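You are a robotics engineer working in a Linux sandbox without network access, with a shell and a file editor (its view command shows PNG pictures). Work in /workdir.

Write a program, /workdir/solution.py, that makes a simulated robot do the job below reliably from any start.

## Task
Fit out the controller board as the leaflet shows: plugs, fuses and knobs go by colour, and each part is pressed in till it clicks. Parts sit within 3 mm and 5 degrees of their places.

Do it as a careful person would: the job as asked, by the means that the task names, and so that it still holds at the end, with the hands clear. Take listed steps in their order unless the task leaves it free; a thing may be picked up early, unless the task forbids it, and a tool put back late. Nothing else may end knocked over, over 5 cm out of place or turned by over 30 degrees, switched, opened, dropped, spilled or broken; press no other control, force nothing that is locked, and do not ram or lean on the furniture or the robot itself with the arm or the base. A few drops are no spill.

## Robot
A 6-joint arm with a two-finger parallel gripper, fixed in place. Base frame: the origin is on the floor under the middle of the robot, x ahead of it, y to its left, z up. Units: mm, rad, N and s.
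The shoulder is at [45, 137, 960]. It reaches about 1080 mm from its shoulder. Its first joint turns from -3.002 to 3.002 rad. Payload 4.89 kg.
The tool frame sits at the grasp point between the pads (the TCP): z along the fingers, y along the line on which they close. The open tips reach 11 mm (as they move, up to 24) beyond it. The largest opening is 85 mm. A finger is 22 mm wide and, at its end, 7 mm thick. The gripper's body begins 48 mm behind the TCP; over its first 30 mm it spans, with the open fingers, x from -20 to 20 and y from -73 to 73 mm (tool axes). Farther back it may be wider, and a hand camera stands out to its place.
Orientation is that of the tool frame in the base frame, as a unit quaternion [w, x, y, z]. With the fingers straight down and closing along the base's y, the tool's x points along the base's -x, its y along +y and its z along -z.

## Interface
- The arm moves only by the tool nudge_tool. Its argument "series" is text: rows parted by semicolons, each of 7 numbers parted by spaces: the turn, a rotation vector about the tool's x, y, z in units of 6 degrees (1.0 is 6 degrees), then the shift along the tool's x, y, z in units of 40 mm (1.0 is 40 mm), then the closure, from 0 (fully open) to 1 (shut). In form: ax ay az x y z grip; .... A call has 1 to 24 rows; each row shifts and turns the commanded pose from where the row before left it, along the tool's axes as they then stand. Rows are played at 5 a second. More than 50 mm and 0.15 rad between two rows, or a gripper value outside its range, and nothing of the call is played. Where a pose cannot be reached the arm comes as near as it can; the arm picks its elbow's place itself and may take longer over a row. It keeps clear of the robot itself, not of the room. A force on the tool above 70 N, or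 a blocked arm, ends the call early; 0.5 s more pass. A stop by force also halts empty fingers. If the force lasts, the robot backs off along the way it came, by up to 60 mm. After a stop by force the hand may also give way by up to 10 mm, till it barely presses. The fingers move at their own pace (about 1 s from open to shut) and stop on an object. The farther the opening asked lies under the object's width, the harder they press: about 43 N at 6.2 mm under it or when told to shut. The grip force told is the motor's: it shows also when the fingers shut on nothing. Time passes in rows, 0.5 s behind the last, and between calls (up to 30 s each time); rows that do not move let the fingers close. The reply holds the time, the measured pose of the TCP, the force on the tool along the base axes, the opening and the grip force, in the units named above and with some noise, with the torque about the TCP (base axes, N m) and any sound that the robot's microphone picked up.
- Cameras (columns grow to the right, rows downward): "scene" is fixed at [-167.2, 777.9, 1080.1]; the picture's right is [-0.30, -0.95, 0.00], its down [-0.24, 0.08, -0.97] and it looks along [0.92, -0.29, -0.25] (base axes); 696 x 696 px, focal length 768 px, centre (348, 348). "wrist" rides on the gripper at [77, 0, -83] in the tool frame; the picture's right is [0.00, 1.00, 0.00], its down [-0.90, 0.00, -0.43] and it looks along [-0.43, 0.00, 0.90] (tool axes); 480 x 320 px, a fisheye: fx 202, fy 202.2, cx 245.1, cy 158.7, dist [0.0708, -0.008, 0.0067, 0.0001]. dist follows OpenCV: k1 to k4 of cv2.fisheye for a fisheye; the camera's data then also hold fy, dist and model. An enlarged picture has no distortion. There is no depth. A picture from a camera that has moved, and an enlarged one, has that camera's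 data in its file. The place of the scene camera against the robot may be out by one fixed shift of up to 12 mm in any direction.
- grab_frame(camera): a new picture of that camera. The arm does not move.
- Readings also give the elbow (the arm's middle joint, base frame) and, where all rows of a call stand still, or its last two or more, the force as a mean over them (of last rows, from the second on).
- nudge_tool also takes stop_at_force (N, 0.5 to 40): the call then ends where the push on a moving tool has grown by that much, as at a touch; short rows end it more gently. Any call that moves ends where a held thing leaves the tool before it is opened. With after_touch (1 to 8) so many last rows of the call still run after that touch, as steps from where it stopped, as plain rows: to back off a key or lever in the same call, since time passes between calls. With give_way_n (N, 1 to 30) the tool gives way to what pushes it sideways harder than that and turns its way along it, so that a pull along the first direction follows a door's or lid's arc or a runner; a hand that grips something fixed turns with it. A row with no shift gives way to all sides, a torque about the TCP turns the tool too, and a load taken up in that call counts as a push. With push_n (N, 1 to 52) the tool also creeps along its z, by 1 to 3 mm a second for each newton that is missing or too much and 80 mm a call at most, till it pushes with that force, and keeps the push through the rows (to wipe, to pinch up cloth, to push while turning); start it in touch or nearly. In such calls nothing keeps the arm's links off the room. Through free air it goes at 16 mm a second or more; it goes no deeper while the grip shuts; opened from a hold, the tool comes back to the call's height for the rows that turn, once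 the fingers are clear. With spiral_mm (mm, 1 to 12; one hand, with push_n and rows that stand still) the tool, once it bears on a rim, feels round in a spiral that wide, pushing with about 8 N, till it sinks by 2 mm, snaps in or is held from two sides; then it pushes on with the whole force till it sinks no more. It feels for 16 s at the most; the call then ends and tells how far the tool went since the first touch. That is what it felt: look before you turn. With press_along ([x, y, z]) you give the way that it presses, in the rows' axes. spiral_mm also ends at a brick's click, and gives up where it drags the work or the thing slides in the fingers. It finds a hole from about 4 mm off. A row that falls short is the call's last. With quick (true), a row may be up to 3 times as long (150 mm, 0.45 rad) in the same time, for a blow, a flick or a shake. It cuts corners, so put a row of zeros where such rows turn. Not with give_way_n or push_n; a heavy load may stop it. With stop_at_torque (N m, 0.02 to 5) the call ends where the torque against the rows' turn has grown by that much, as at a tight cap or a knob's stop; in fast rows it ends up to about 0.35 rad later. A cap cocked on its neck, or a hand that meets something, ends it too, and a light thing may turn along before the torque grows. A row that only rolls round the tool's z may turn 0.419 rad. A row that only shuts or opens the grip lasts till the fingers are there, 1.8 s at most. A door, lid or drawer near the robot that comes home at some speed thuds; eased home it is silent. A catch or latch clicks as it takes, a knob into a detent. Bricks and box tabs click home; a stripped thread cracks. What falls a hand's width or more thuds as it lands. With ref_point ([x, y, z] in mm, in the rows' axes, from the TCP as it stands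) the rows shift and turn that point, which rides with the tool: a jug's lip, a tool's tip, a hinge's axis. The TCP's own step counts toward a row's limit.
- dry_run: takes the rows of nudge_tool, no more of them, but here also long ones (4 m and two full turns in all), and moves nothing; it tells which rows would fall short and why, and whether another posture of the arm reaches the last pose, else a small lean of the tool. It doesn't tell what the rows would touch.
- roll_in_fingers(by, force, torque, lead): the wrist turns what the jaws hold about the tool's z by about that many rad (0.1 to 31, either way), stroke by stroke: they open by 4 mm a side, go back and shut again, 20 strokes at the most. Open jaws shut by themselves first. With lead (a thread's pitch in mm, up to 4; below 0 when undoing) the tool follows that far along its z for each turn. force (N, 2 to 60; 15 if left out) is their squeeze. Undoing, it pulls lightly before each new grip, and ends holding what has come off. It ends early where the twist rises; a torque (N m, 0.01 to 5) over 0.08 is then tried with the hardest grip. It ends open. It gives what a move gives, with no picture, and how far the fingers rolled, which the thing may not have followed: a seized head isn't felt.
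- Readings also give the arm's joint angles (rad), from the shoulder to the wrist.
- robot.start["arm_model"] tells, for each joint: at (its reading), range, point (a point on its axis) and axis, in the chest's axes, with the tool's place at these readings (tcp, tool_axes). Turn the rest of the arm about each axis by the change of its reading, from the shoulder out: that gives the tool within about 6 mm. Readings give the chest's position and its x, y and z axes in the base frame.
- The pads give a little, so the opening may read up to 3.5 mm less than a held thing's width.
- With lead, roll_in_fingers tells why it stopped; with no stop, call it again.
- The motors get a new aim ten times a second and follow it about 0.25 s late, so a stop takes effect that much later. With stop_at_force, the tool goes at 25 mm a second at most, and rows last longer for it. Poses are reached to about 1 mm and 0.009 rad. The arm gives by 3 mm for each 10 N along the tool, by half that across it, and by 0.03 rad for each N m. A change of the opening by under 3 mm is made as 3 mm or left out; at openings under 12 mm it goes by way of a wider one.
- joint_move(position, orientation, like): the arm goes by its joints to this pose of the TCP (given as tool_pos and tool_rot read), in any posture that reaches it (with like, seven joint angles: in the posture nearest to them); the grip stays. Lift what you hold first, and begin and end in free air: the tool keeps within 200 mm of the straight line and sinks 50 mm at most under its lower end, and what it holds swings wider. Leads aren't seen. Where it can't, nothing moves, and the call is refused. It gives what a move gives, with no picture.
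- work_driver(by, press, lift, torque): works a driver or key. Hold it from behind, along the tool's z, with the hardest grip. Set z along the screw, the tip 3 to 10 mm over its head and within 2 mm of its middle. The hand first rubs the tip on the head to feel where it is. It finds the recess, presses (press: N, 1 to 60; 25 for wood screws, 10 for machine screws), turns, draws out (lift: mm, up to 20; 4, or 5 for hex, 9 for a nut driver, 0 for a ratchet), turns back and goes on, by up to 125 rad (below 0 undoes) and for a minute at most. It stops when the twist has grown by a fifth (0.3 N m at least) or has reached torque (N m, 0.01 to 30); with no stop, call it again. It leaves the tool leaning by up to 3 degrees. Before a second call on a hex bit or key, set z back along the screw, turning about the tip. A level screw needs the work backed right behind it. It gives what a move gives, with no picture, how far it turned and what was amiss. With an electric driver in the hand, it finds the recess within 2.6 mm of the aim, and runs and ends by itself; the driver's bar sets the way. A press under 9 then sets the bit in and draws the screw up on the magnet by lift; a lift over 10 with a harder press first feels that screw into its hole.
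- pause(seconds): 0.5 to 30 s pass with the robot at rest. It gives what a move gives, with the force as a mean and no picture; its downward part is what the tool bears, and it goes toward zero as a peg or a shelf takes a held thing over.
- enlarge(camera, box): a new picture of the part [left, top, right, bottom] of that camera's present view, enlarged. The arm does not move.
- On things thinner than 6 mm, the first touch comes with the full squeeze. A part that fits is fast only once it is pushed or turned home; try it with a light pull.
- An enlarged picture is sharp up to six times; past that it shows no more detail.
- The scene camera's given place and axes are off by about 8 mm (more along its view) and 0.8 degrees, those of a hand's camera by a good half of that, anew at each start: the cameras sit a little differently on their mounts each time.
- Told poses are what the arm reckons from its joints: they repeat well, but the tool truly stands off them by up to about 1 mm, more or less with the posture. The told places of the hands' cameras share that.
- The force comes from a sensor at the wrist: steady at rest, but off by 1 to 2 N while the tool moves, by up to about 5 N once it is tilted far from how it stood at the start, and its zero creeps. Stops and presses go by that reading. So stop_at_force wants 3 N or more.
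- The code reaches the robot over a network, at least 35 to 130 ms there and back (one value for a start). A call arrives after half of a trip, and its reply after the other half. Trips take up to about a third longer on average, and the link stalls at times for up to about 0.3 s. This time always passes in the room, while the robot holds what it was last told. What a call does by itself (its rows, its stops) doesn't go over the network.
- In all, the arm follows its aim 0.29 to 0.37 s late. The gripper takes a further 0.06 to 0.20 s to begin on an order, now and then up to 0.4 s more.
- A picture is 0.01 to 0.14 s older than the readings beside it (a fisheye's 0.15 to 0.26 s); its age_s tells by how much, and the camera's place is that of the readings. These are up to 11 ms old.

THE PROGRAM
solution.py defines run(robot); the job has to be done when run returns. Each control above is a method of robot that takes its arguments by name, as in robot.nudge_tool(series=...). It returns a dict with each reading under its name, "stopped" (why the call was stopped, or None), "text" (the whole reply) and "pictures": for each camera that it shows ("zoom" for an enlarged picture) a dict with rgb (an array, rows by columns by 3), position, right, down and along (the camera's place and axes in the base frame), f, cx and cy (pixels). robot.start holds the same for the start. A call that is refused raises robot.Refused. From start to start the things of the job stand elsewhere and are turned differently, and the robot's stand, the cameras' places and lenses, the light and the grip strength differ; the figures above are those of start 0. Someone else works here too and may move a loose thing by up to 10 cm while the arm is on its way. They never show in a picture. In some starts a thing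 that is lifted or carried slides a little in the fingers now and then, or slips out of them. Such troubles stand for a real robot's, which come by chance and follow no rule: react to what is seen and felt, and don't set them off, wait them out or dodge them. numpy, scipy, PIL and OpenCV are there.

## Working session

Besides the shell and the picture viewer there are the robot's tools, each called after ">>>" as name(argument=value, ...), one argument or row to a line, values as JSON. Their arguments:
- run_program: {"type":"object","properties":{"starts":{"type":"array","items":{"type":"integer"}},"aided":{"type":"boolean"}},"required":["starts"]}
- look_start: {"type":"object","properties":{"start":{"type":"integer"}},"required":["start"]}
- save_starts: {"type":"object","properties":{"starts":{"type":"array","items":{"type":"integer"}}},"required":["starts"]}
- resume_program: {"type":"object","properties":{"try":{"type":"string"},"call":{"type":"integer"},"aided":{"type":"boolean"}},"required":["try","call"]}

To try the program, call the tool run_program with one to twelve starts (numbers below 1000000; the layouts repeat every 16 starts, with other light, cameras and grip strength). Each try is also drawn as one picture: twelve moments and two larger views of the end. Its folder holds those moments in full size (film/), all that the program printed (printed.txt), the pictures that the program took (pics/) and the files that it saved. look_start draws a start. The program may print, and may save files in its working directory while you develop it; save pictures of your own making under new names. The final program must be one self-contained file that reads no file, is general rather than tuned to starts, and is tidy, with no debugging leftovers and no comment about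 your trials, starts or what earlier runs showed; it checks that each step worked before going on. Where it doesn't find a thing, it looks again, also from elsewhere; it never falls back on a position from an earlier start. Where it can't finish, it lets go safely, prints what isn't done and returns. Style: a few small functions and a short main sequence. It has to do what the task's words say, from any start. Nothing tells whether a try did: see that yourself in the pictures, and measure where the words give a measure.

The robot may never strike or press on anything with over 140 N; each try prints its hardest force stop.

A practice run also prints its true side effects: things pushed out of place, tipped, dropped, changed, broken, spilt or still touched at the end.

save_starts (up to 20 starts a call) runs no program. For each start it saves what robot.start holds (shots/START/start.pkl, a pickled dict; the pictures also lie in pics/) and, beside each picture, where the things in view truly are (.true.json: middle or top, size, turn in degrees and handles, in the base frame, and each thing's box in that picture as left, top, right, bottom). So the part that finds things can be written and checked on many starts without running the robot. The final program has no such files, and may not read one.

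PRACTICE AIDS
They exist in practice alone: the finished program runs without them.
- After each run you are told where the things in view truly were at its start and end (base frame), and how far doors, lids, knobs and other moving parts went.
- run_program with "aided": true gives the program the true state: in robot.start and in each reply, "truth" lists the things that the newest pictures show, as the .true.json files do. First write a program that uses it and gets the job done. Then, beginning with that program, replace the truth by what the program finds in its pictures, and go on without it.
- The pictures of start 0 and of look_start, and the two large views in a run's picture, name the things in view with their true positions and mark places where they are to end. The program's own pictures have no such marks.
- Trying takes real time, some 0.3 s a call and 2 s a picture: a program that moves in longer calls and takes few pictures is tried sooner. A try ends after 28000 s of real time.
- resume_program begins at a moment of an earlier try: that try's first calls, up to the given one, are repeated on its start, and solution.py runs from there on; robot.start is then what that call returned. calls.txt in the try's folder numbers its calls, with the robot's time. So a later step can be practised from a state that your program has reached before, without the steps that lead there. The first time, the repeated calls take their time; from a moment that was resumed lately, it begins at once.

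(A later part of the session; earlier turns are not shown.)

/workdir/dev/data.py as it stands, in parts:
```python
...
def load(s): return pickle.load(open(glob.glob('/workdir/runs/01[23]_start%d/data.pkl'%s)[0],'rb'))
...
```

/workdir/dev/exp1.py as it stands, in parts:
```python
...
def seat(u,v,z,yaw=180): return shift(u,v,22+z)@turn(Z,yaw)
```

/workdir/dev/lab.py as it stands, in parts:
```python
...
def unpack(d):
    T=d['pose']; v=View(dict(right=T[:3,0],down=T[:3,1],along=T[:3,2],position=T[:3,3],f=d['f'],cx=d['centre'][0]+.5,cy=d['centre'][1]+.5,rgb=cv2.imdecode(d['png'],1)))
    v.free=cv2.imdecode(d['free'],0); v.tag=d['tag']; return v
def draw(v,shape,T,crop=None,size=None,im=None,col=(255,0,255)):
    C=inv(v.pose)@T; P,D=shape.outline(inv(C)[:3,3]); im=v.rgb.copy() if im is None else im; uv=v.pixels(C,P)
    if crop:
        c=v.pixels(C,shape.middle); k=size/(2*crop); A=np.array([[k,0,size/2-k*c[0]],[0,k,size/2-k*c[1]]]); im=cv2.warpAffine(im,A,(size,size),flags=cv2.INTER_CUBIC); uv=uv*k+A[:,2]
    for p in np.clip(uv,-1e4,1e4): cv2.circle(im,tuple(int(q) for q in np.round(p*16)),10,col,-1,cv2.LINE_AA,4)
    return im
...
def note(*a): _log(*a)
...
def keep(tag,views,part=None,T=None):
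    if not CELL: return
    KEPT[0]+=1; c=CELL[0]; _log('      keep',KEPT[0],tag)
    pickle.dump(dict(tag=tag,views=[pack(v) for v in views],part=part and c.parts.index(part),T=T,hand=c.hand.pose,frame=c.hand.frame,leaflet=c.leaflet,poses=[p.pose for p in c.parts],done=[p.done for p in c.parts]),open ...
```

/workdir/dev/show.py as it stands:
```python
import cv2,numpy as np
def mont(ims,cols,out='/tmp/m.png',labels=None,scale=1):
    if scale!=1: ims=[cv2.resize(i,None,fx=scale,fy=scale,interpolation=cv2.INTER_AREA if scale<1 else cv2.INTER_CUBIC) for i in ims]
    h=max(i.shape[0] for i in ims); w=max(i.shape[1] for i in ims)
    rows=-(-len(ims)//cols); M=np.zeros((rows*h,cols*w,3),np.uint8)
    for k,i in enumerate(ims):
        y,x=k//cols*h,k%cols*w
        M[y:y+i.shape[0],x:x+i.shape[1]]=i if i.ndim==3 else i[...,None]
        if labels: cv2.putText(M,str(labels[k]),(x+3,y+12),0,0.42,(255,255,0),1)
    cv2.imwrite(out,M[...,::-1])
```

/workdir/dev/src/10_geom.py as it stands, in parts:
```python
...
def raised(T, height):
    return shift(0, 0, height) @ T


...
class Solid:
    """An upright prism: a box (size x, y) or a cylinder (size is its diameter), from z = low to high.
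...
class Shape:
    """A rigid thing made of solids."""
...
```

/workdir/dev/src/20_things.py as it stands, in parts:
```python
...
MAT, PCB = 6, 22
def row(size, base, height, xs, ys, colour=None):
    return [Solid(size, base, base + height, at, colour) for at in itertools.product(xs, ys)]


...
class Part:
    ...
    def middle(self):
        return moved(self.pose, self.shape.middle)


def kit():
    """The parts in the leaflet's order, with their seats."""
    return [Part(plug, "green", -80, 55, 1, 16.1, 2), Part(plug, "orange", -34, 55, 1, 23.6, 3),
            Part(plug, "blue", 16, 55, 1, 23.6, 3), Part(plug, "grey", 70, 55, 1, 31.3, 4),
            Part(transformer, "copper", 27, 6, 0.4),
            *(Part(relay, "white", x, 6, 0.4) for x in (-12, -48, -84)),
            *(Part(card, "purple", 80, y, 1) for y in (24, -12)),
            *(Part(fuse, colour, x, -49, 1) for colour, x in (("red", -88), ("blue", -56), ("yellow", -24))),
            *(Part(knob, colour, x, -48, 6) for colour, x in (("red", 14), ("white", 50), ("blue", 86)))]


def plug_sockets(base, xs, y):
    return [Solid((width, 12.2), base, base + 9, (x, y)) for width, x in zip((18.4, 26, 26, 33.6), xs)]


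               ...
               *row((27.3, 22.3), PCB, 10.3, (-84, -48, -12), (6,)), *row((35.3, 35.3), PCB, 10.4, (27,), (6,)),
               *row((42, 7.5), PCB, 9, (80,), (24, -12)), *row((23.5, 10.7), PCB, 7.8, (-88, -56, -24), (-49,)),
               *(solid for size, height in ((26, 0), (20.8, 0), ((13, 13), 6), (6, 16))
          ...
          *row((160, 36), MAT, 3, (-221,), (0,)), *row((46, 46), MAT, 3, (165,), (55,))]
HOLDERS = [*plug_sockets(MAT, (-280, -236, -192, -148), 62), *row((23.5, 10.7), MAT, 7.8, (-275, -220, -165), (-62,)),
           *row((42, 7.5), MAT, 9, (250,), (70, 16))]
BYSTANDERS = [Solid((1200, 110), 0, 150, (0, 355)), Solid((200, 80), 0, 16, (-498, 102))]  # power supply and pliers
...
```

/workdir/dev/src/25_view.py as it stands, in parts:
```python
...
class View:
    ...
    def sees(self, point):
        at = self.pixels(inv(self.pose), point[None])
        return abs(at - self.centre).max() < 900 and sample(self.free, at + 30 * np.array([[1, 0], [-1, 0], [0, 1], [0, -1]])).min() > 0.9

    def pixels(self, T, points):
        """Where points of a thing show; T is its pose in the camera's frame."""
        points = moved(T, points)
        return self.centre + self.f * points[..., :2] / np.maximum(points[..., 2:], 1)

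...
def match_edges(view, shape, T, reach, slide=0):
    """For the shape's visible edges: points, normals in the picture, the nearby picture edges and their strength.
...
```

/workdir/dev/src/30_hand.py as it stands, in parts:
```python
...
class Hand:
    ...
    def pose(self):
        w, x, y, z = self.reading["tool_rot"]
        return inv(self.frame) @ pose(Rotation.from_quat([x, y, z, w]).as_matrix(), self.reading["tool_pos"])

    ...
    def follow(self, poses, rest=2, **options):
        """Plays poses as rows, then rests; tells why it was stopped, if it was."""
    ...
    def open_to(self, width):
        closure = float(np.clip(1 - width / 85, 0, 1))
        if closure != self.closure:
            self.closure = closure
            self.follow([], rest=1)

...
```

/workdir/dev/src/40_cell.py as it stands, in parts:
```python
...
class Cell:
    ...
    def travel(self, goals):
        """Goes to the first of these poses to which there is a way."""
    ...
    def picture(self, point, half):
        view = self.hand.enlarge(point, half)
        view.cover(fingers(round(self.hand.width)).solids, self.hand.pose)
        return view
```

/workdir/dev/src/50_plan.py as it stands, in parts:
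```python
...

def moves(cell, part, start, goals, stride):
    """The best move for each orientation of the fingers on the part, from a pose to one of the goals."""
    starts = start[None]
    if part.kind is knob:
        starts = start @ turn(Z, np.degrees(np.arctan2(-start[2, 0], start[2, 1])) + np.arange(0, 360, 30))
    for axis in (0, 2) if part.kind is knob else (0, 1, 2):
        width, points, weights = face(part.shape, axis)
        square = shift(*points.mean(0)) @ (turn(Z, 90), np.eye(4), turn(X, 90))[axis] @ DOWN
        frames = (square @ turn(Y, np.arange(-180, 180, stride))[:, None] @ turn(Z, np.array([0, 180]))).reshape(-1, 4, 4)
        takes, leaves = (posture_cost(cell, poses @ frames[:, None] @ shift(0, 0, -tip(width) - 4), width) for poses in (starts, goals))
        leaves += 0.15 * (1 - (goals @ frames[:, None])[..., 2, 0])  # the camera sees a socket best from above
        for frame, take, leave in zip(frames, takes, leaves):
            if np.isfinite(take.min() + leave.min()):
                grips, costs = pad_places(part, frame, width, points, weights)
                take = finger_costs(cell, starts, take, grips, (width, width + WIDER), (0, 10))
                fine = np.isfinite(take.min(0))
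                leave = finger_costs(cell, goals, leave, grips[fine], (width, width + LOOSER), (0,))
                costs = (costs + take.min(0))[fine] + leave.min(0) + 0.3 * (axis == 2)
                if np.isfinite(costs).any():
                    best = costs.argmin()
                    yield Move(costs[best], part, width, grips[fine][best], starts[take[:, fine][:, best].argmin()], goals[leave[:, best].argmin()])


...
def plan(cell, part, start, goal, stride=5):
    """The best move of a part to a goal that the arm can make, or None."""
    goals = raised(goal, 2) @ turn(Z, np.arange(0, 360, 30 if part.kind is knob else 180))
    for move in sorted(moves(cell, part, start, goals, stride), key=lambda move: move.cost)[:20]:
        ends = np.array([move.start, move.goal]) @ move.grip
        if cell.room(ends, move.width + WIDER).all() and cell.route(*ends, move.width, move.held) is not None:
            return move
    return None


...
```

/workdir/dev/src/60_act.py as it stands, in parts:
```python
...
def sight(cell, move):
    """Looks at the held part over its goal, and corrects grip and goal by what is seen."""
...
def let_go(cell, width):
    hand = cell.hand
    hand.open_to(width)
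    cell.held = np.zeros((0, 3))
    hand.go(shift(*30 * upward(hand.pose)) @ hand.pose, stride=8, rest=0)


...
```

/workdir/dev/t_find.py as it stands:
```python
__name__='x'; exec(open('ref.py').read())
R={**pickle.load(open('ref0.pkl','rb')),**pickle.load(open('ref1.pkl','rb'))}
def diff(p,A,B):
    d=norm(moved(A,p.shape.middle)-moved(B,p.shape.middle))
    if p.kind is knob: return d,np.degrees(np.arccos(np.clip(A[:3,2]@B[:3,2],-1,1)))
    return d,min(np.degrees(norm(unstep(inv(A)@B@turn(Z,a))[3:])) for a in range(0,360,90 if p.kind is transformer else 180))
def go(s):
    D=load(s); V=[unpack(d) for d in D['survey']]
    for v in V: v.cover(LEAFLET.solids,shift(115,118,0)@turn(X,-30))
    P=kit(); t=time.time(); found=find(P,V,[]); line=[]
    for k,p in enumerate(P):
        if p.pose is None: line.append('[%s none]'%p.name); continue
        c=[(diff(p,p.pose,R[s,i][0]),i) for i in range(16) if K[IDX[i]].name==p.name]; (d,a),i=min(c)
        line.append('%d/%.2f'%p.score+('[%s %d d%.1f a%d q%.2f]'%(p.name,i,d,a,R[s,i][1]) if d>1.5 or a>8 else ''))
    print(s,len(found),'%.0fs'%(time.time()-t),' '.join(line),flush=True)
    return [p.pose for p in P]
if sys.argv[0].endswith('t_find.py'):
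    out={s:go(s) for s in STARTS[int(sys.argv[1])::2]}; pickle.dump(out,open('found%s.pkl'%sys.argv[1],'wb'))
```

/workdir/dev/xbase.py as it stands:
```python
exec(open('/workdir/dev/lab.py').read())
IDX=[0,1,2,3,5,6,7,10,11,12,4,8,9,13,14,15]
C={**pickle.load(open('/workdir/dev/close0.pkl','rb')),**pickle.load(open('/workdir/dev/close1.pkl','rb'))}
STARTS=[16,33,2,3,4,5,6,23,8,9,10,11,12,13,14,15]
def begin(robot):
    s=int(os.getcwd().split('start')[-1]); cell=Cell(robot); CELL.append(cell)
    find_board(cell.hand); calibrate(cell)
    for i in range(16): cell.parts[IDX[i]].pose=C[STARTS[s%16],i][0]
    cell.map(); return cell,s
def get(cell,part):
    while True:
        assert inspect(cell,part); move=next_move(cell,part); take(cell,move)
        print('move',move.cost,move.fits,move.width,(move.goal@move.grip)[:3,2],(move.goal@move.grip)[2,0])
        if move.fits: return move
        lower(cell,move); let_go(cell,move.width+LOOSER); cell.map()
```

View /workdir/start0/pics/000_scene.png

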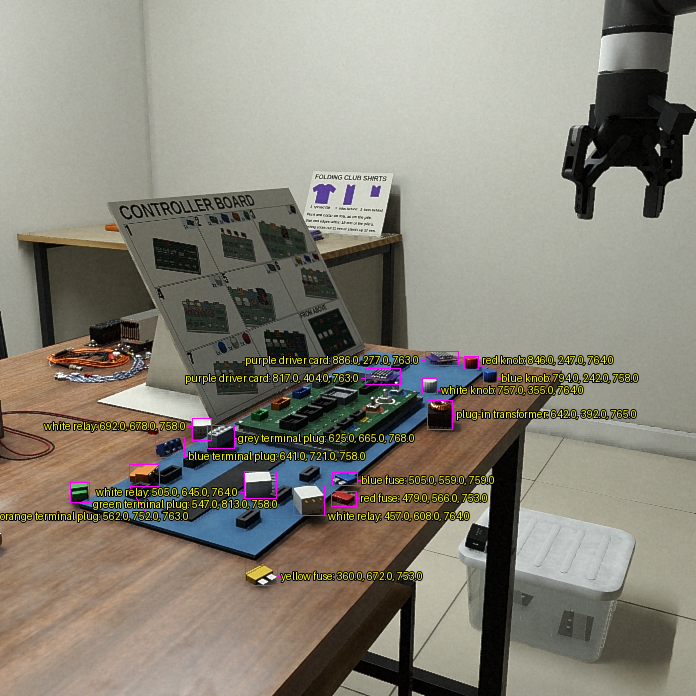

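```bash
cd /workdir/dev; cat data.py; cat dims.py; cat ../start0/pics/000_scene.true.json | python3 -c "
import json,sys
d=json.load(sys.stdin)
print(d.keys())
for t in d['things']: print({k:v for k,v in t.items() if k!='box'})
" | cut -c1-260; export OMP_NUM_THREADS=1; S=500 python3 - <<'E'
import os
exec(open('data.py').read())
k=pickle.load(open('/workdir/runs/016_start4/k001.pkl','rb'))
V=[unpack(d) for d in k['views']]
ims=[]
for i in (0,1,2,3,4,5):
    v=V[i]; v.rgb=(np.sqrt(v.rgb/255.)*255).astype(np.uint8)
    ims.append(cv2.resize(draw(v,BOARD,np.eye(4)),(506,506),interpolation=cv2.INTER_AREA))
print(V[0].rgb.shape)
mont(ims,3)
E
```

```text
exec(open('/workdir/dev/lab.py').read())
from show import mont
STARTS=[16,33,2,3,4,5,6,23,8,9,10,11,12,13,14,15]
def load(s): return pickle.load(open(glob.glob('/workdir/runs/01[23]_start%d/data.pkl'%s)[0],'rb'))
def ortho(views,T,ur,vr,s=1):
    u,v=np.meshgrid(np.arange(ur[0],ur[1],1/s),np.arange(vr[1],vr[0],-1/s)); P=np.stack([u,v,0*u],-1)
    acc=np.zeros(P.shape,np.float32); W=np.zeros(u.shape,np.float32)+1e-6
    for w in views:
        px=w.pixels(inv(w.pose)@T,P); k=sample(w.free,px)*np.exp(-norm(px-240,axis=-1)/15); acc+=sample(w.rgb,px)*k[...,None]*1e6; W+=k*1e6
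    return (acc/W[...,None]).astype(np.uint8)
from fitdev import *
import json
from scipy.optimize import least_squares
S=pickle.load(open('../runs/006_start0/shots.pkl','rb')); M=step(np.load('he0.npy')[:6])
th=json.load(open('/workdir/shots/0/pics/000_scene.true.json'))['things']
def plug(w,t,z1,z2,tw,tt): return [Solid((w,t),z1,z2),Solid((tw,tt),0,z1)]
def relay(w,t,z1,z2,px,py,pw,pt): return [Solid((w,t),z1,z2)]+[Solid((pw,pt),0,z1,at=(i*px,j*py)) for i in(-1,0,1) for j in(-1,1)]
def fuse(w,t,z1,z2,z3,cw,ct,bx,bw): return [Solid((w,t),z1,z2),Solid((cw,ct),z2,z3)]+[Solid((bw,.8),0,z1,at=(i*bx,0)) for i in(-1,1)]
def card(w,z1,z2,tw,hw,ht,h1,h2): return [Solid((w,1.6),z1,z2),Solid((tw,1.6),0,z1),Solid((hw,ht),h1,h2)]
def trafo(w,z1,z2,d,z3): return [Solid((w,w),z1,z2),Solid(d,z2+3,z3)]
def knob(d,z1,d2,z2): return [Solid(d,0,z1),Solid(d2,z2,z2)]
K={0:(plug,[16,14,8,22,13.4,7]),1:(plug,[23.6,14,8,22,21,7]),2:(plug,[23.6,14,8,22,21,7]),4:(relay,[22,17.3,4,29,7,5.5,2,.8]),5:(relay,[22,17.3,4,29,7,5.5,2,.8]),6:(relay,[22,17.3,4,29,7,5.5,2,.8]),7:(fuse,[18.4,5.4,7,17.5,19,19,6,4.5,5]),8:(fuse,[18.4,5.4,7,17.5,19,19,6,4.5,5]),9:(fuse,[18.4,5.4,7,17.5,19,19,6,4.5,5]),10:(trafo,[30,4,21,27,25]),11:(card,[42,8,38,34,24,14,10,36]),12:(card,[42,8,38,34,24,14,10,36]),13:(knob,[20,15,17,16]),14:(knob,[20,15,17,16]),15:(knob,[20,15,17,16])}
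ims=[];out={}
for i,(fn,d) in K.items():
    t=th[i]; V=[View(p,M) for p in S[36+4*i:40+4*i]]; sh=Shape(fn(*d)); best=[]
    for tilt in {t['tilt'],-t['tilt']}:
        T=shift(*t['centre'])@turn(Z,t['yaw'])@turn(X,tilt)@shift(*-sh.middle)
        best.append(fit(sh,T,V))
    T,q=max(best,key=lambda b:b[1]); d=np.array(d,float)
    for reach in (8,6,4,3,3):
        sh=Shape(fn(*d)); obs=[]
        for v in V:
            P,D=sh.outline(moved(inv(T),v.T[:3,3])); g,n,w,off=match(v,moved(T,P),D@T[:3,:3].T,reach)
            sol=fn(*d); k=np.argmin([abs((np.abs(P-s.middle)-s.half).max(1))+(abs(norm(P[:,:2],axis=1)-s.half[0]) if s.round else abs(np.sort(np.abs(P-s.middle)-s.half,1)[:,1])) for s in sol],0)
            obs.append((v,k,(P-sh.middles[k])/(sh.halves[k]+1e-9),g,n,w))
        def res(x):
            sol=fn(*x[6:]); m=np.array([s.middle for s in sol]); h=np.array([s.half for s in sol])
            return np.concatenate([((v.px(moved(T@step(x[:6]),m[k]+r*h[k]))-g)*n).sum(1)*np.sqrt(w) for v,k,r,g,n,w in obs]+[(x[6:]-d)*1,x[:6]*.1])
        x=least_squares(res,np.r_[np.zeros(6),d],loss='cauchy',f_scale=reach/4).x; T=T@step(x[:6]); d=x[6:]
    sh=Shape(fn(*d)); T,q2=fit(sh,T,V,(3,3)); out[i]=T
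    print(i,t['name'],d.round(2),round(q,2),round(q2,2),(moved(T,sh.middle)-t['centre']).round(1),np.degrees(np.arccos(T[2,2])).round(1))
    if i in(1,4,9,10,11,14): ims+=[draw(v,sh,T,170 if i in(10,11) else 120,300) for v in V]
pickle.dump(out,open('poses0.pkl','wb'))
mont(ims,4)
(480, 480, 3)cat: ../start0/pics/000_scene.true.json: No such file or directory
Traceback (most recent call last):
  File "<string>", line 3, in <module>
    d=json.load(sys.stdin)
json.decoder.JSONDecodeError: Expecting value: line 1 column 1 (char 0)
```

View /tmp/m.png

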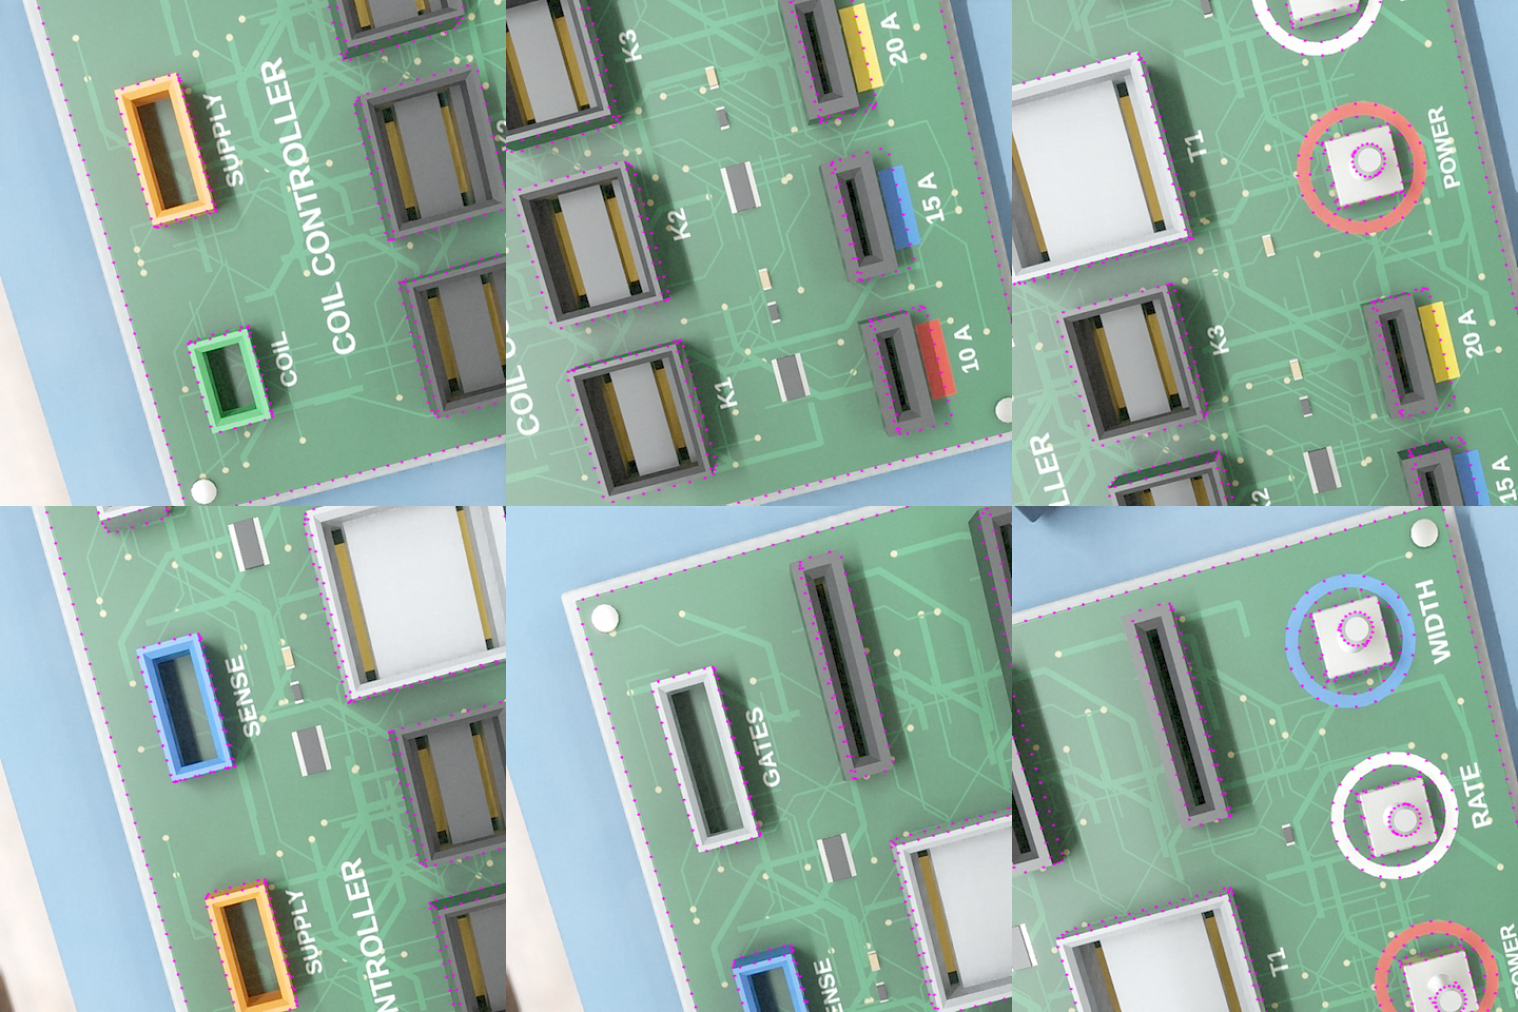

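```bash
cd /workdir/dev; cat > sock.py <<'E'
exec(open('data.py').read())
from scipy.optimize import least_squares
k=pickle.load(open('/workdir/runs/016_start4/k001.pkl','rb'))
V=[unpack(d) for d in k['views']]
def fitbox(d,V,base=PCB):
    d=np.array(d,float); d0=d.copy()
    mk=lambda d: Solid((d[2],d[3]),base,base+d[4],(d[0],d[1]))
    VV=[v for v in V if v.sees(np.r_[d[:2],base+5])]
    for reach in (9,7,5,4,3,3):
        s=mk(d); sh=Shape([s],1.0); obs=[]
        for v in VV:
            P,n,g,w=match_edges(v,sh,inv(v.pose),reach)
            obs.append((v,(P-s.middle)/s.half,g,n,w))
        def res(x):
            s=mk(x)
            return np.concatenate([((v.pixels(inv(v.pose),s.middle+r*s.half)-g)*n).sum(1)*np.sqrt(w) for v,r,g,n,w in obs]+[(x-d0)*.3])
        r=least_squares(res,d,loss='cauchy',f_scale=reach/4); d=r.x
    return d,len(VV),np.mean(abs(r.fun)<1)
if __name__=='__main__':
  for d in [(-80,55,18.4,12.2,9),(-34,55,26,12.2,9),(16,55,26,12.2,9),(70,55,33.6,12.2,9),(-84,6,27.3,22.3,10.3),(-48,6,27.3,22.3,10.3),(-12,6,27.3,22.3,10.3),(27,6,35.3,35.3,10.4),(80,24,42,7.5,9),(80,-12,42,7.5,9),(-88,-46.5,23.5,10.7,7.8),(-56,-46.5,23.5,10.7,7.8),(-24,-46.5,23.5,10.7,7.8),(14,-48,13,13,6),(50,-48,13,13,6),(86,-48,13,13,6)]:
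    print(d,*fitbox(d,V))
E
export OMP_NUM_THREADS=1; python3 sock.py
```

```text
(-80, 55, 18.4, 12.2, 9) [-80.41  55.3   18.32  12.08   8.79] 5 0.7481751824817519
(-34, 55, 26, 12.2, 9) [-34.31  55.29  26.05  12.09   8.6 ] 11 0.7568988173455979
(16, 55, 26, 12.2, 9) [15.81 55.28 26.01 11.97  8.51] 10 0.6492926284437825
(70, 55, 33.6, 12.2, 9) [69.75 55.23 33.6  12.09  8.53] 6 0.7292759706190975
(-84, 6, 27.3, 22.3, 10.3) [-84.24   6.21  27.21  22.14  10.26] 9 0.716039907904835
(-48, 6, 27.3, 22.3, 10.3) [-48.26   6.12  27.25  22.18  10.15] 12 0.7337429595494112
(-12, 6, 27.3, 22.3, 10.3) [-12.34   6.09  27.26  22.24  10.05] 14 0.8288069835111542
(27, 6, 35.3, 35.3, 10.4) [26.74  6.09 35.28 35.25 10.08] 14 0.7567673597489212
(80, 24, 42, 7.5, 9) [79.63 24.19 42.05  7.36  9.12] 8 0.8862144420131292
(80, -12, 42, 7.5, 9) [ 79.78 -11.79  41.88   7.37   9.19] 6 0.5974658869395711
(-88, -46.5, 23.5, 10.7, 7.8) [-88.17 -45.87  23.56   9.83   7.89] 6 0.6971736204576043
(-56, -46.5, 23.5, 10.7, 7.8) [-56.23 -45.9   23.72   9.83   7.88] 6 0.7577388963660835
(-24, -46.5, 23.5, 10.7, 7.8) [-24.41 -45.87  23.45   9.86   7.77] 11 0.6530769230769231
(14, -48, 13, 13, 6) [ 13.7  -47.99  12.87  12.83   5.33] 6 0.6358792184724689
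(50, -48, 13, 13, 6) [ 49.73 -47.67  12.93  12.64   5.79] 7 0.6291079812206573
(86, -48, 13, 13, 6) [ 85.78 -47.72  12.83  12.75   5.81] 5 0.709278350515464
```

```bash
cd /workdir/dev; sed -i 's/(-88, -56, -24), (-49,))/(-88, -56, -24), (-46,))/; s/Part(fuse, colour, x, -49, 1)/Part(fuse, colour, x, -46, 1)/; s/row((23.5, 10.7), PCB/row((23.6, 9.8), PCB/' src/20_things.py; cat t_plan.py; ls ../runs/014_start4 | head -50; cat > hold.py <<'E'
exec(open('sock.py').read().split("k=pickle")[0]); src=open('sock.py').read(); exec(src[src.index('def fitbox'):src.index('if __name')])
for run in ('014_start0','014_start4'):
  V=[]
  for f in sorted(glob.glob('/workdir/runs/'+run+'/k*.pkl')):
    k=pickle.load(open(f,'rb'))
    if k['tag'] in('survey0','survey1'): V+=[unpack(d) for d in k['views']]
  for h in HOLDERS:
    print(h.middle[:2],h.half*2,*fitbox([*h.middle[:2],*h.half*2],V,MAT))
E
export OMP_NUM_THREADS=1; python3 hold.py
```

```text
exec(open('t_find.py').read().split('def go')[0])
C={**pickle.load(open('close0.pkl','rb')),**pickle.load(open('close1.pkl','rb'))}
C[10,4]=R[10,4]
class Fake:
    def __init__(s,n): s.start=pickle.load(open('/workdir/shots/%d/start.pkl'%(n%16),'rb'))
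def setup(s):
    cell=Cell(Fake(s)); cell.hand.frame=load(s)['frame']
    for i in range(16): cell.parts[IDX[i]].pose=C[s,i][0]
    return cell
def tell(p,m):
    if m is None: return '%s NONE at %s up %s'%(p.name,p.middle.round(),p.pose[2,:3])
    a,b=m.start@m.grip,m.goal@m.grip
    return '%s %.2f w%d %d/%d%s'%(p.name[:2]+p.kind.__name__[:2],m.cost,m.width,np.degrees(np.arccos(-a[2,2])),np.degrees(np.arccos(-b[2,2])),('v' if b[2,0]<-.2 else '')+'xyz'[abs(m.grip[:3,1]).argmax()])
if sys.argv[0].endswith('t_plan.py'):
  for s in STARTS[int(sys.argv[1])::2]:
    cell=setup(s); line=[]; t=time.time()
    for p in cell.parts:
        t0=time.time(); m=next_move(cell,p); txt=tell(p,m); m0=m
        for k in range(2):
            if m and not m.fits: old=p.pose; p.pose=raised(m.goal,-2); m=next_move(cell,p); txt+=' (top %s)->%s '%(old[:2,2].round(1),p.middle[:2].round())+tell(p,m)+' %.0fs'%(time.time()-t0)
        if not m or m0.cost>(2 if p.kind is fuse else 1) or m.cost>(2 if p.kind is fuse else 1) or abs(m0.grip[2,1])>.5: line.append(txt)
        p.pose=p.seat
    print(s,'%.0fs'%(time.time()-t),' | '.join(line),flush=True)
calls.txt
film
film.png
k001.pkl
k002.pkl
k003.pkl
k004.pkl
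k005.pkl
k006.pkl
k007.pkl
k008.pkl
k009.pkl
k010.pkl
k011.pkl
k012.pkl
k013.pkl
k014.pkl
k015.pkl
k016.pkl
k017.pkl
k018.pkl
k019.pkl
k020.pkl
k021.pkl
k022.pkl
k023.pkl
k024.pkl
k025.pkl
k026.pkl
k027.pkl
k028.pkl
k029.pkl
k030.pkl
k031.pkl
k032.pkl
k033.pkl
k034.pkl
k035.pkl
k036.pkl
k037.pkl
k038.pkl
k039.pkl
k040.pkl
k041.pkl
k042.pkl
k043.pkl
k044.pkl
k045.pkl
k046.pkl
k047.pkl
[-280.   62.] [18.4 12.2  9. ] [-279.76   62.06   19.04   13.06    8.54] 7 0.7783312577833126
[-236.   62.] [26.  12.2  9. ] [-235.9    62.13   26.52   13.06    8.39] 9 0.7740199846272099
[-192.   62.] [26.  12.2  9. ] [-191.63   62.07   26.61   12.97    7.89] 8 0.7790492957746479
[-148.   62.] [33.6 12.2  9. ] [-148.     62.54   34.59   11.84    6.5 ] 7 0.7311534968210718
[-275.  -62.] [23.5 10.7  7.8] [-274.82  -61.96   24.08   10.21    8.23] 8 0.9365404298874105
[-220.  -62.] [23.5 10.7  7.8] [-219.77  -61.92   24.08   10.28    8.24] 8 0.9615004935834156
[-165.  -62.] [23.5 10.7  7.8] [-164.8   -61.94   24.05   10.23    8.14] 8 0.9283520982599796
[250.  70.] [42.   7.5  9. ] [250.19  68.07  44.56   7.62   9.01] 7 0.7918303220738413
[250.  16.] [42.   7.5  9. ] [250.27  16.05  44.65   7.66   8.85] 8 0.8540095956134338
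[-280.   62.] [18.4 12.2  9. ] [-279.96   62.05   18.76   13.16    7.79] 7 0.7354368932038835
[-236.   62.] [26.  12.2  9. ] [-235.84   62.12   26.38   12.93    7.6 ] 8 0.7484554280670785
[-192.   62.] [26.  12.2  9. ] [-191.9    62.03   26.9    13.37    8.58] 7 0.7924901185770751
[-148.   62.] [33.6 12.2  9. ] [-148.02   62.09   34.01   13.16    8.1 ] 8 0.8357371794871795
[-275.  -62.] [23.5 10.7  7.8] [-274.97  -62.13   24.02   10.35    7.93] 7 0.8237367802585194
[-220.  -62.] [23.5 10.7  7.8] [-219.92  -61.99   24.15   10.31    7.76] 7 0.8793686583990981
[-165.  -62.] [23.5 10.7  7.8] [-164.96  -62.04   24.08   10.43    8.09] 9 0.8268359020852222
[250.  70.] [42.   7.5  9. ] [250.19  68.03  44.76   7.6    7.76] 8 0.8420320111343076
[250.  16.] [42.   7.5  9. ] [250.22  15.68  45.02   7.53   7.26] 7 0.847233691164327
```

```bash
cd /workdir/dev; python3 - <<'E'
import re
p='src/20_things.py'; s=open(p).read()
s=s.replace('''def plug_sockets(base, xs, y):
    return [Solid((width, 12.2), base, base + 9, (x, y)) for width, x in zip((18.4, 26, 26, 33.6), xs)]
''','''def plug_sockets(base, xs, y, more=0):
    return [Solid((width + more, 12.1 + more), base, base + 8.8, (x, y)) for width, x in zip((18.4, 26, 26, 33.6), xs)]
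''')
s=s.replace('''HOLDERS = [*plug_sockets(MAT, (-280, -236, -192, -148), 62), *row((23.5, 10.7), MAT, 7.8, (-275, -220, -165), (-62,)),
           *row((42, 7.5), MAT, 9, (250,), (70, 16))]''','''HOLDERS = [*plug_sockets(MAT, (-280, -236, -192, -148), 62, 0.7), *row((24, 10.3), MAT, 8, (-275, -220, -165), (-62,)),
           *row((44.6, 7.6), MAT, 8.8, (250,), (68, 16))]''')
open(p,'w').write(s)
p='src/50_plan.py'; s=open(p).read()
s=s.replace('''        leaves += 0.15 * (1 - (goals @ frames[:, None])[..., 2, 0])  # the camera sees a socket best from above
''','''        eyes = goals @ frames[:, None] @ (0.6, 0, -0.8, 0)
        leaves += 1.5 * np.maximum(0, 0.6 - eyes[..., 2]) * seated  # the camera sees a socket best from above
''').replace("def moves(cell, part, start, goals, stride):","def moves(cell, part, start, goals, stride, seated):").replace("moves(cell, part, start, goals, stride), key","moves(cell, part, start, goals, stride, goal is part.seat), key").replace("raised(goal, 2) @","raised(goal, 1) @")
open(p,'w').write(s)
s=open('t_plan.py').read()
s=s.replace("('v' if b[2,0]<-.2 else '')","' e%d'%np.degrees(np.arccos((b@(.6,0,-.8,0))[2]))").replace("raised(m.goal,-2)","raised(m.goal,-1)").replace("if not m or m0.cost>(2 if p.kind is fuse else 1) or m.cost>(2 if p.kind is fuse else 1) or abs(m0.grip[2,1])>.5: line.append(txt)","line.append(txt)")
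open('t_plan.py','w').write(s)
E
export OMP_NUM_THREADS=1 OPENBLAS_NUM_THREADS=1; (timeout 570 python3 t_plan.py 0 > /tmp/p0.txt 2>&1 &  timeout 570 python3 t_plan.py 1 > /tmp/p1.txt 2>&1; wait); cat /tmp/p0.txt /tmp/p1.txt | head -c 7000
```

```text
16 16s grpl 0.23 w16 22/29 e6x (top [0.6 0.8])->[ -50. -150.] grpl 0.77 w16 54/34 e71x 1s | orpl 0.27 w24 14/14 e51x (top [ 0.3 -1. ])->[ -46. -150.] orpl 0.37 w24 45/45 e8x 1s | blpl 0.26 w24 38/24 e11x | grpl 0.05 w31 0/0 e36x | cotr 0.05 w30 5/0 e36x | whre 0.80 w22 40/50 e13x | whre 0.11 w22 0/0 e36x (top [-0.6  0.8])->[ -66. -150.] whre 0.70 w22 40/50 e13x 1s | whre 0.12 w22 14/14 e51x (top [-0.8 -0.6])->[ -18. -150.] whre 0.71 w22 65/24 e61x 1s | puca 0.18 w42 0/0 e36x (top [1.  0.1])->[  40. -150.] puca 0.52 w42 24/65 e28x 1s | puca 0.13 w42 0/0 e36x (top [0.7 0.8])->[220. -48.] puca 0.49 w42 24/65 e28x 1s | refu 1.50 w19 3/0 e36z (top [-1.   0.1])->[-102. -150.] refu 1.45 w19 59/29 e66x 1s | blfu 1.57 w19 40/50 e13x | yefu 1.70 w19 36/54 e18x | rekn 0.14 w20 5/4 e41x | whkn 0.14 w20 9/9 e46x | blkn 0.15 w20 0/0 e36x
2 16s grpl 0.42 w16 39/50 e13x | orpl 0.12 w24 15/15 e21x (top [0.8 0.6])->[ -38. -150.] orpl 0.37 w24 45/45 e8x 1s | blpl 0.36 w24 44/45 e8x | grpl 0.05 w31 0/0 e36x | cotr 0.05 w30 6/0 e36x | whre 0.51 w22 24/65 e28x | whre 0.75 w22 35/54 e18x | whre 0.70 w22 35/54 e18x | puca 0.57 w42 25/65 e28x | puca 0.46 w38 18/0 e36z (top [-1.   0.1])->[  80. -150.] puca 0.48 w42 24/65 e28x 1s | refu 0.08 w6 0/0 e36y | blfu 1.81 w19 41/50 e13x | yefu 0.68 w19 0/0 e36x (top [0.2 1. ])->[-120. -150.] yefu 1.19 w19 40/50 e13x 1s | rekn 0.14 w20 4/4 e41x | whkn 0.14 w20 9/9 e46x | blkn 0.34 w20 25/65 e28x
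4 18s grpl 0.06 w16 0/0 e36x (top [ 0.7 -0.7])->[ -82. -150.] grpl 0.60 w16 59/29 e66x 1s | orpl 0.42 w24 49/39 e3x | blpl 0.05 w24 0/0 e36x | grpl 0.47 w31 34/54 e18x | cotr 0.05 w30 0/0 e36x | whre 0.76 w22 48/50 e13x | whre 0.83 w22 40/50 e13x | whre 0.14 w22 1/0 e36x (top [-0.9  0.4])->[ -82. -150.] whre 0.74 w22 65/24 e61x 1s | puca 0.31 w42 0/0 e36x (top [-0.  1.])->[  58. -150.] puca 0.52 w42 24/65 e28x 1s | puca 0.23 w42 0/0 e36x (top [-0.6  0.8])->[ -10. -150.] puca 0.49 w42 24/65 e28x 1s | refu 1.68 w19 54/34 e71x | blfu 0.08 w6 0/0 e36y | yefu 0.07 w6 0/0 e36y | rekn 0.13 w20 5/4 e41x | whkn 0.14 w20 4/4 e41x | blkn 0.15 w20 2/4 e41x
6 17s grpl 0.61 w22 29/29 e66z (top [1.  0.3])->[ -48. -150.] grpl 0.60 w16 59/29 e66x 1s | orpl 0.17 w24 35/29 e6x (top [-1.   0.1])->[ -42. -150.] orpl 0.60 w24 59/29 e66x 1s | blpl 0.05 w24 0/0 e36x | grpl 0.18 w31 14/29 e6x (top [0.3 0.9])->[ -26. -150.] grpl 0.37 w31 45/45 e8x 0s | cotr 0.05 w30 0/0 e36x | whre 0.81 w22 37/39 e76x | whre 0.08 w22 0/0 e36x (top [0.3 0.9])->[ -44. -150.] whre 0.74 w22 65/24 e61x 1s | whre 0.81 w22 64/24 e61x | puca 0.66 w42 30/59 e23x | puca 0.16 w42 0/0 e36x (top [0. 1.])->[250. -38.] puca 0.49 w42 24/65 e28x 1s | refu 0.08 w6 0/0 e36y | blfu 0.52 w19 0/0 e36x (top [-0.9  0.5])->[ -74. -150.] blfu 1.47 w19 59/29 e66x 1s | yefu 0.71 w19 0/0 e36x (top [ 0.8 -0.6])->[-122. -150.] yefu 1.46 w19 59/29 e66x 1s | rekn 0.14 w20 0/0 e36x | whkn 0.39 w20 44/45 e8x | blkn 0.16 w20 2/4 e41x
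8 16s grpl 0.14 w16 15/15 e51x (top [-0.3  0.9])->[ -32. -150.] grpl 0.38 w16 45/45 e8x 1s | orpl 0.67 w24 34/54 e18x | blpl 0.05 w24 0/0 e36x | grpl 0.63 w31 39/50 e13x | cotr 0.05 w30 13/0 e36x | whre 0.35 w22 49/39 e3x | whre 0.11 w22 17/0 e36x (top [0.3 1. ])->[ -72. -150.] whre 0.71 w22 30/59 e23x 1s | whre 0.70 w22 40/50 e13x | puca 0.36 w42 43/29 e6x | puca 0.67 w42 47/50 e13x | refu 0.08 w6 0/0 e36y | blfu 1.34 w19 46/54 e18x | yefu 1.23 w19 40/50 e13x | rekn 0.12 w20 5/4 e41x | whkn 0.13 w20 5/4 e41x | blkn 0.15 w20 2/4 e41x
10 16s grpl 0.98 w16 49/39 e76x | orpl 0.13 w24 12/15 e21x (top [-0.7  0.7])->[ -34. -150.] orpl 0.37 w24 45/45 e8x 1s | blpl 0.05 w24 0/0 e36x | grpl 0.16 w31 24/29 e6x (top [0.8 0.6])->[ -26. -150.] grpl 0.36 w31 45/45 e8x 1s | cotr 0.06 w30 0/0 e36y | whre 0.11 w22 6/0 e36x (top [-0.  1.])->[ -58. -150.] whre 0.40 w22 45/45 e8x 1s | whre 0.68 w22 34/54 e18x | whre 0.74 w22 50/39 e3x | puca 0.55 w42 25/65 e28x | puca 0.51 w42 20/65 e28x | refu 1.68 w19 54/34 e71x | blfu 1.28 w19 39/50 e13x | yefu 0.07 w6 0/0 e36y | rekn 0.14 w20 1/0 e36x | whkn 0.13 w20 4/4 e41x | blkn 0.14 w20 0/0 e36x
12 15s grpl 0.46 w16 45/45 e8x | orpl 0.46 w24 35/54 e18x | blpl 0.05 w24 0/0 e36x | grpl 0.74 w31 35/54 e18x | cotr 0.04 w30 0/0 e36x | whre 0.45 w22 27/65 e28x | whre 0.68 w22 26/65 e28x | whre 0.76 w22 34/54 e18x | puca 0.60 w42 30/65 e28x | puca 0.39 w42 11/65 e28x | refu 0.59 w19 1/0 e36x (top [0.3 0.9])->[ -60. -150.] refu 1.30 w19 35/54 e18x 1s | blfu 0.07 w6 0/0 e36y | yefu 1.28 w19 39/50 e13x | rekn 0.15 w20 1/0 e36x | whkn 0.13 w20 5/4 e41x | blkn 0.16 w20 10/15 e21x
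14 20s grpl 0.11 w16 16/15 e21x (top [-1.   0.1])->[ -46. -150.] grpl 0.60 w16 59/29 e66x 1s | orpl 0.07 w24 0/0 e36x | blpl 0.07 w14 0/0 e36y | grpl 0.05 w31 0/0 e36x | cotr 0.04 w30 4/0 e36x | whre 0.07 w22 0/0 e36x (top [-0.2  1. ])->[-156. -150.] whre 0.51 w22 65/24 e61x 1s | whre 0.04 w22 7/0 e36x (top [ 0.3 -0.9])->[ -56. -150.] whre 0.74 w22 65/24 e61x 1s | whre 0.10 w22 0/0 e36x (top [ 1.  -0.1])->[  28. -150.] whre 0.72 w22 65/24 e61x 2s | puca 0.45 w42 29/59 e23x | puca 0.56 w42 25/65 e28x | refu 1.78 w19 60/29 e66x | blfu 0.37 w19 1/0 e36x (top [-0. -1.])->[ -64. -150.] blfu 1.47 w19 59/29 e66x 1s | yefu 0.72 w19 0/0 e36x (top [1.  0.3])->[ -82. -150.] yefu 1.47 w19 59/29 e66x 1s | rekn 0.14 w20 4/4 e41x | whkn 0.14 w20 0/0 e36x | blkn 0.14 w20 0/0 e36x
33 19s grpl 0.51 w22 14/15 e51z (top [1. 0.])->[ -44. -150.] grpl 0.61 w16 59/29 e66x 1s | orpl 0.07 w24 0/0 e36x | blpl 0.05 w24 0/0 e36x | grpl 0.42 w31 44/45 e8x | cotr 0.06 w30 16/9 e46x | whre 0.03 w22 10/0 e36x (top [-0.2 -1. ])->[ -70. -150.] whre 0.40 w22 45/45 e8x 1s | whre 0.07 w22 0/0 e36x (top [0.2 1. ])->[-138. -150.] whre 0.74 w22 65/24 e61x 2s | whre 0.99 w22 59/29 e66x | puca 0.14 w42 0/0 e36x (top [0.6 0.8])->[162. -20.] puca 0.52 w42 24/65 e28x 1s | puca 0.21 w42 13/0 e36x (top [0.7 0.7])->[ 166. -150.] puca 0.49 w42 24/65 e28x 1s | refu 0.94 w19 1/0 e36z (top [-0.9  0.5])->[-114. -150.] refu 1.44 w19 59/29 e66x 1s | blfu 0.92 w19 1/0 e36x (top [ 1.  -0.1])->[ -64. -150.] blfu 1.48 w19 59/29 e66x 1s | yefu 1.42 w19 45/45 e8x | rekn 0.14 w20 0/0 e36x | whkn 0.13 w20 4/4 e41x | blkn 0.15 w20 2/4 e41x
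3 18s grpl 0.06 w16 0/0 e36x | orpl 0.05 w24 0/0 e36x | blpl 0.36 w24 48/39 e3x | grpl 0.05 w31 0/0 e36x | cotr 0.05 w30 1/0 e36x | whre 0.47 w22 46/45 e8x | whre 0.67 w22 45/45 e8x | whre 0.70 w22 25/65 e28x | puca 0.15 w42 5/0 e36x (top [-0.9  0.5])->[194. -34.] puca 0.52 w42 24/65 e28x 1s | puca 0.13 w42 1/0 e36x (top [0.7 0.7])->[  66. -150.] puca 0.48 w42 24/65 e28x 1s | refu 1.74 w19 48/59 e23x | blfu 1.02 w19 2/0 e36z (top [-0.5 -0.8])->[ -60. -150.] blfu 1.18 w19 40/50 e13x 1s | yefu 1.37 w19 2/0 e36z (top [-1.  -0.3])->[ -80. -150.] yefu 1.17 w19 40/50 e13x 1s | rekn 0.13 w20 4/4 e41x | whkn 0.16 w20 0/0 e36x | blkn 0.15 w20 1/0 e36x
5 18s grpl 0.15 w16 14/15 e21x (top [-0.5  0.9])->[ -54. -150.] grpl 0.77 w16 54/34 e71x 1s | orpl 0.44 w24 34/54 e18x | blpl 0.05 w24 0/0 e36x | grpl 0.18 w31 4/29 e6x (top [-0.2  0.9])->[ -54. -150.] grpl 0.36 
```

```bash
cd /workdir/dev; sed -i 's/^        print(.move.,move.cost.*/        note("move",part.name,round(move.cost,2),move.fits,move.width,(move.goal@move.grip)[:3,2],np.degrees(np.arccos((move.goal@move.grip@(.6,0,-.8,0))[2])).round())/' xbase.py; cat > ../solution.py <<'E'
exec(open('/workdir/dev/xbase.py').read())
def run(robot):
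    cell,s=begin(robot); h=cell.hand
    for i in (s%4,4,5+s%3,8+s%2,10+s%3,13+s%3):
        part=cell.parts[i]
        try:
            move=get(cell,part)
            cell.travel([raised(move.goal,13)@move.grip])
            goal=raised(sight(cell,move),-1)@move.grip
            h.go(raised(goal,10),stride=3,stop_at_force=5); h.follow([],rest=3)
            F0=inv(h.frame)[:3,:3]@h.reading['mean force']; c=h.clicks; M0=inv(h.frame)[:3,:3]@h.reading['wrist_torque']
            for k in range(30):
                h.follow([raised(h.pose,-.8)],rest=2)
                F=inv(h.frame)[:3,:3]@h.reading['mean force']-F0
                note('PROF',part.name,k,h.pose[:3,3]-goal[:3,3],F,inv(h.frame)[:3,:3]@h.reading['wrist_torque']-M0,h.clicks-c)
                if F[2]>36 or norm(F[:2])>9 or (h.clicks>c and F[2]>8): break
            keep('end',[cell.picture(part.seat[:3,3]+(0,0,8),55)],part,h.pose@inv(move.grip))
            h.follow([raised(h.pose,.3*max(F[2],0))],rest=2)
            let_go(cell,move.width+LOOSER); part.pose=part.seat; part.done=True; cell.map()
            keep('left',[cell.picture(part.seat[:3,3]+(0,0,8),55)],part,part.seat)
        except (Trouble,AssertionError,AttributeError) as e:
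            note('TROUBLE',part.name,repr(e)); h.open_to(50); cell.held=np.zeros((0,3)); cell.map()
E
```

```text
(no output)
```

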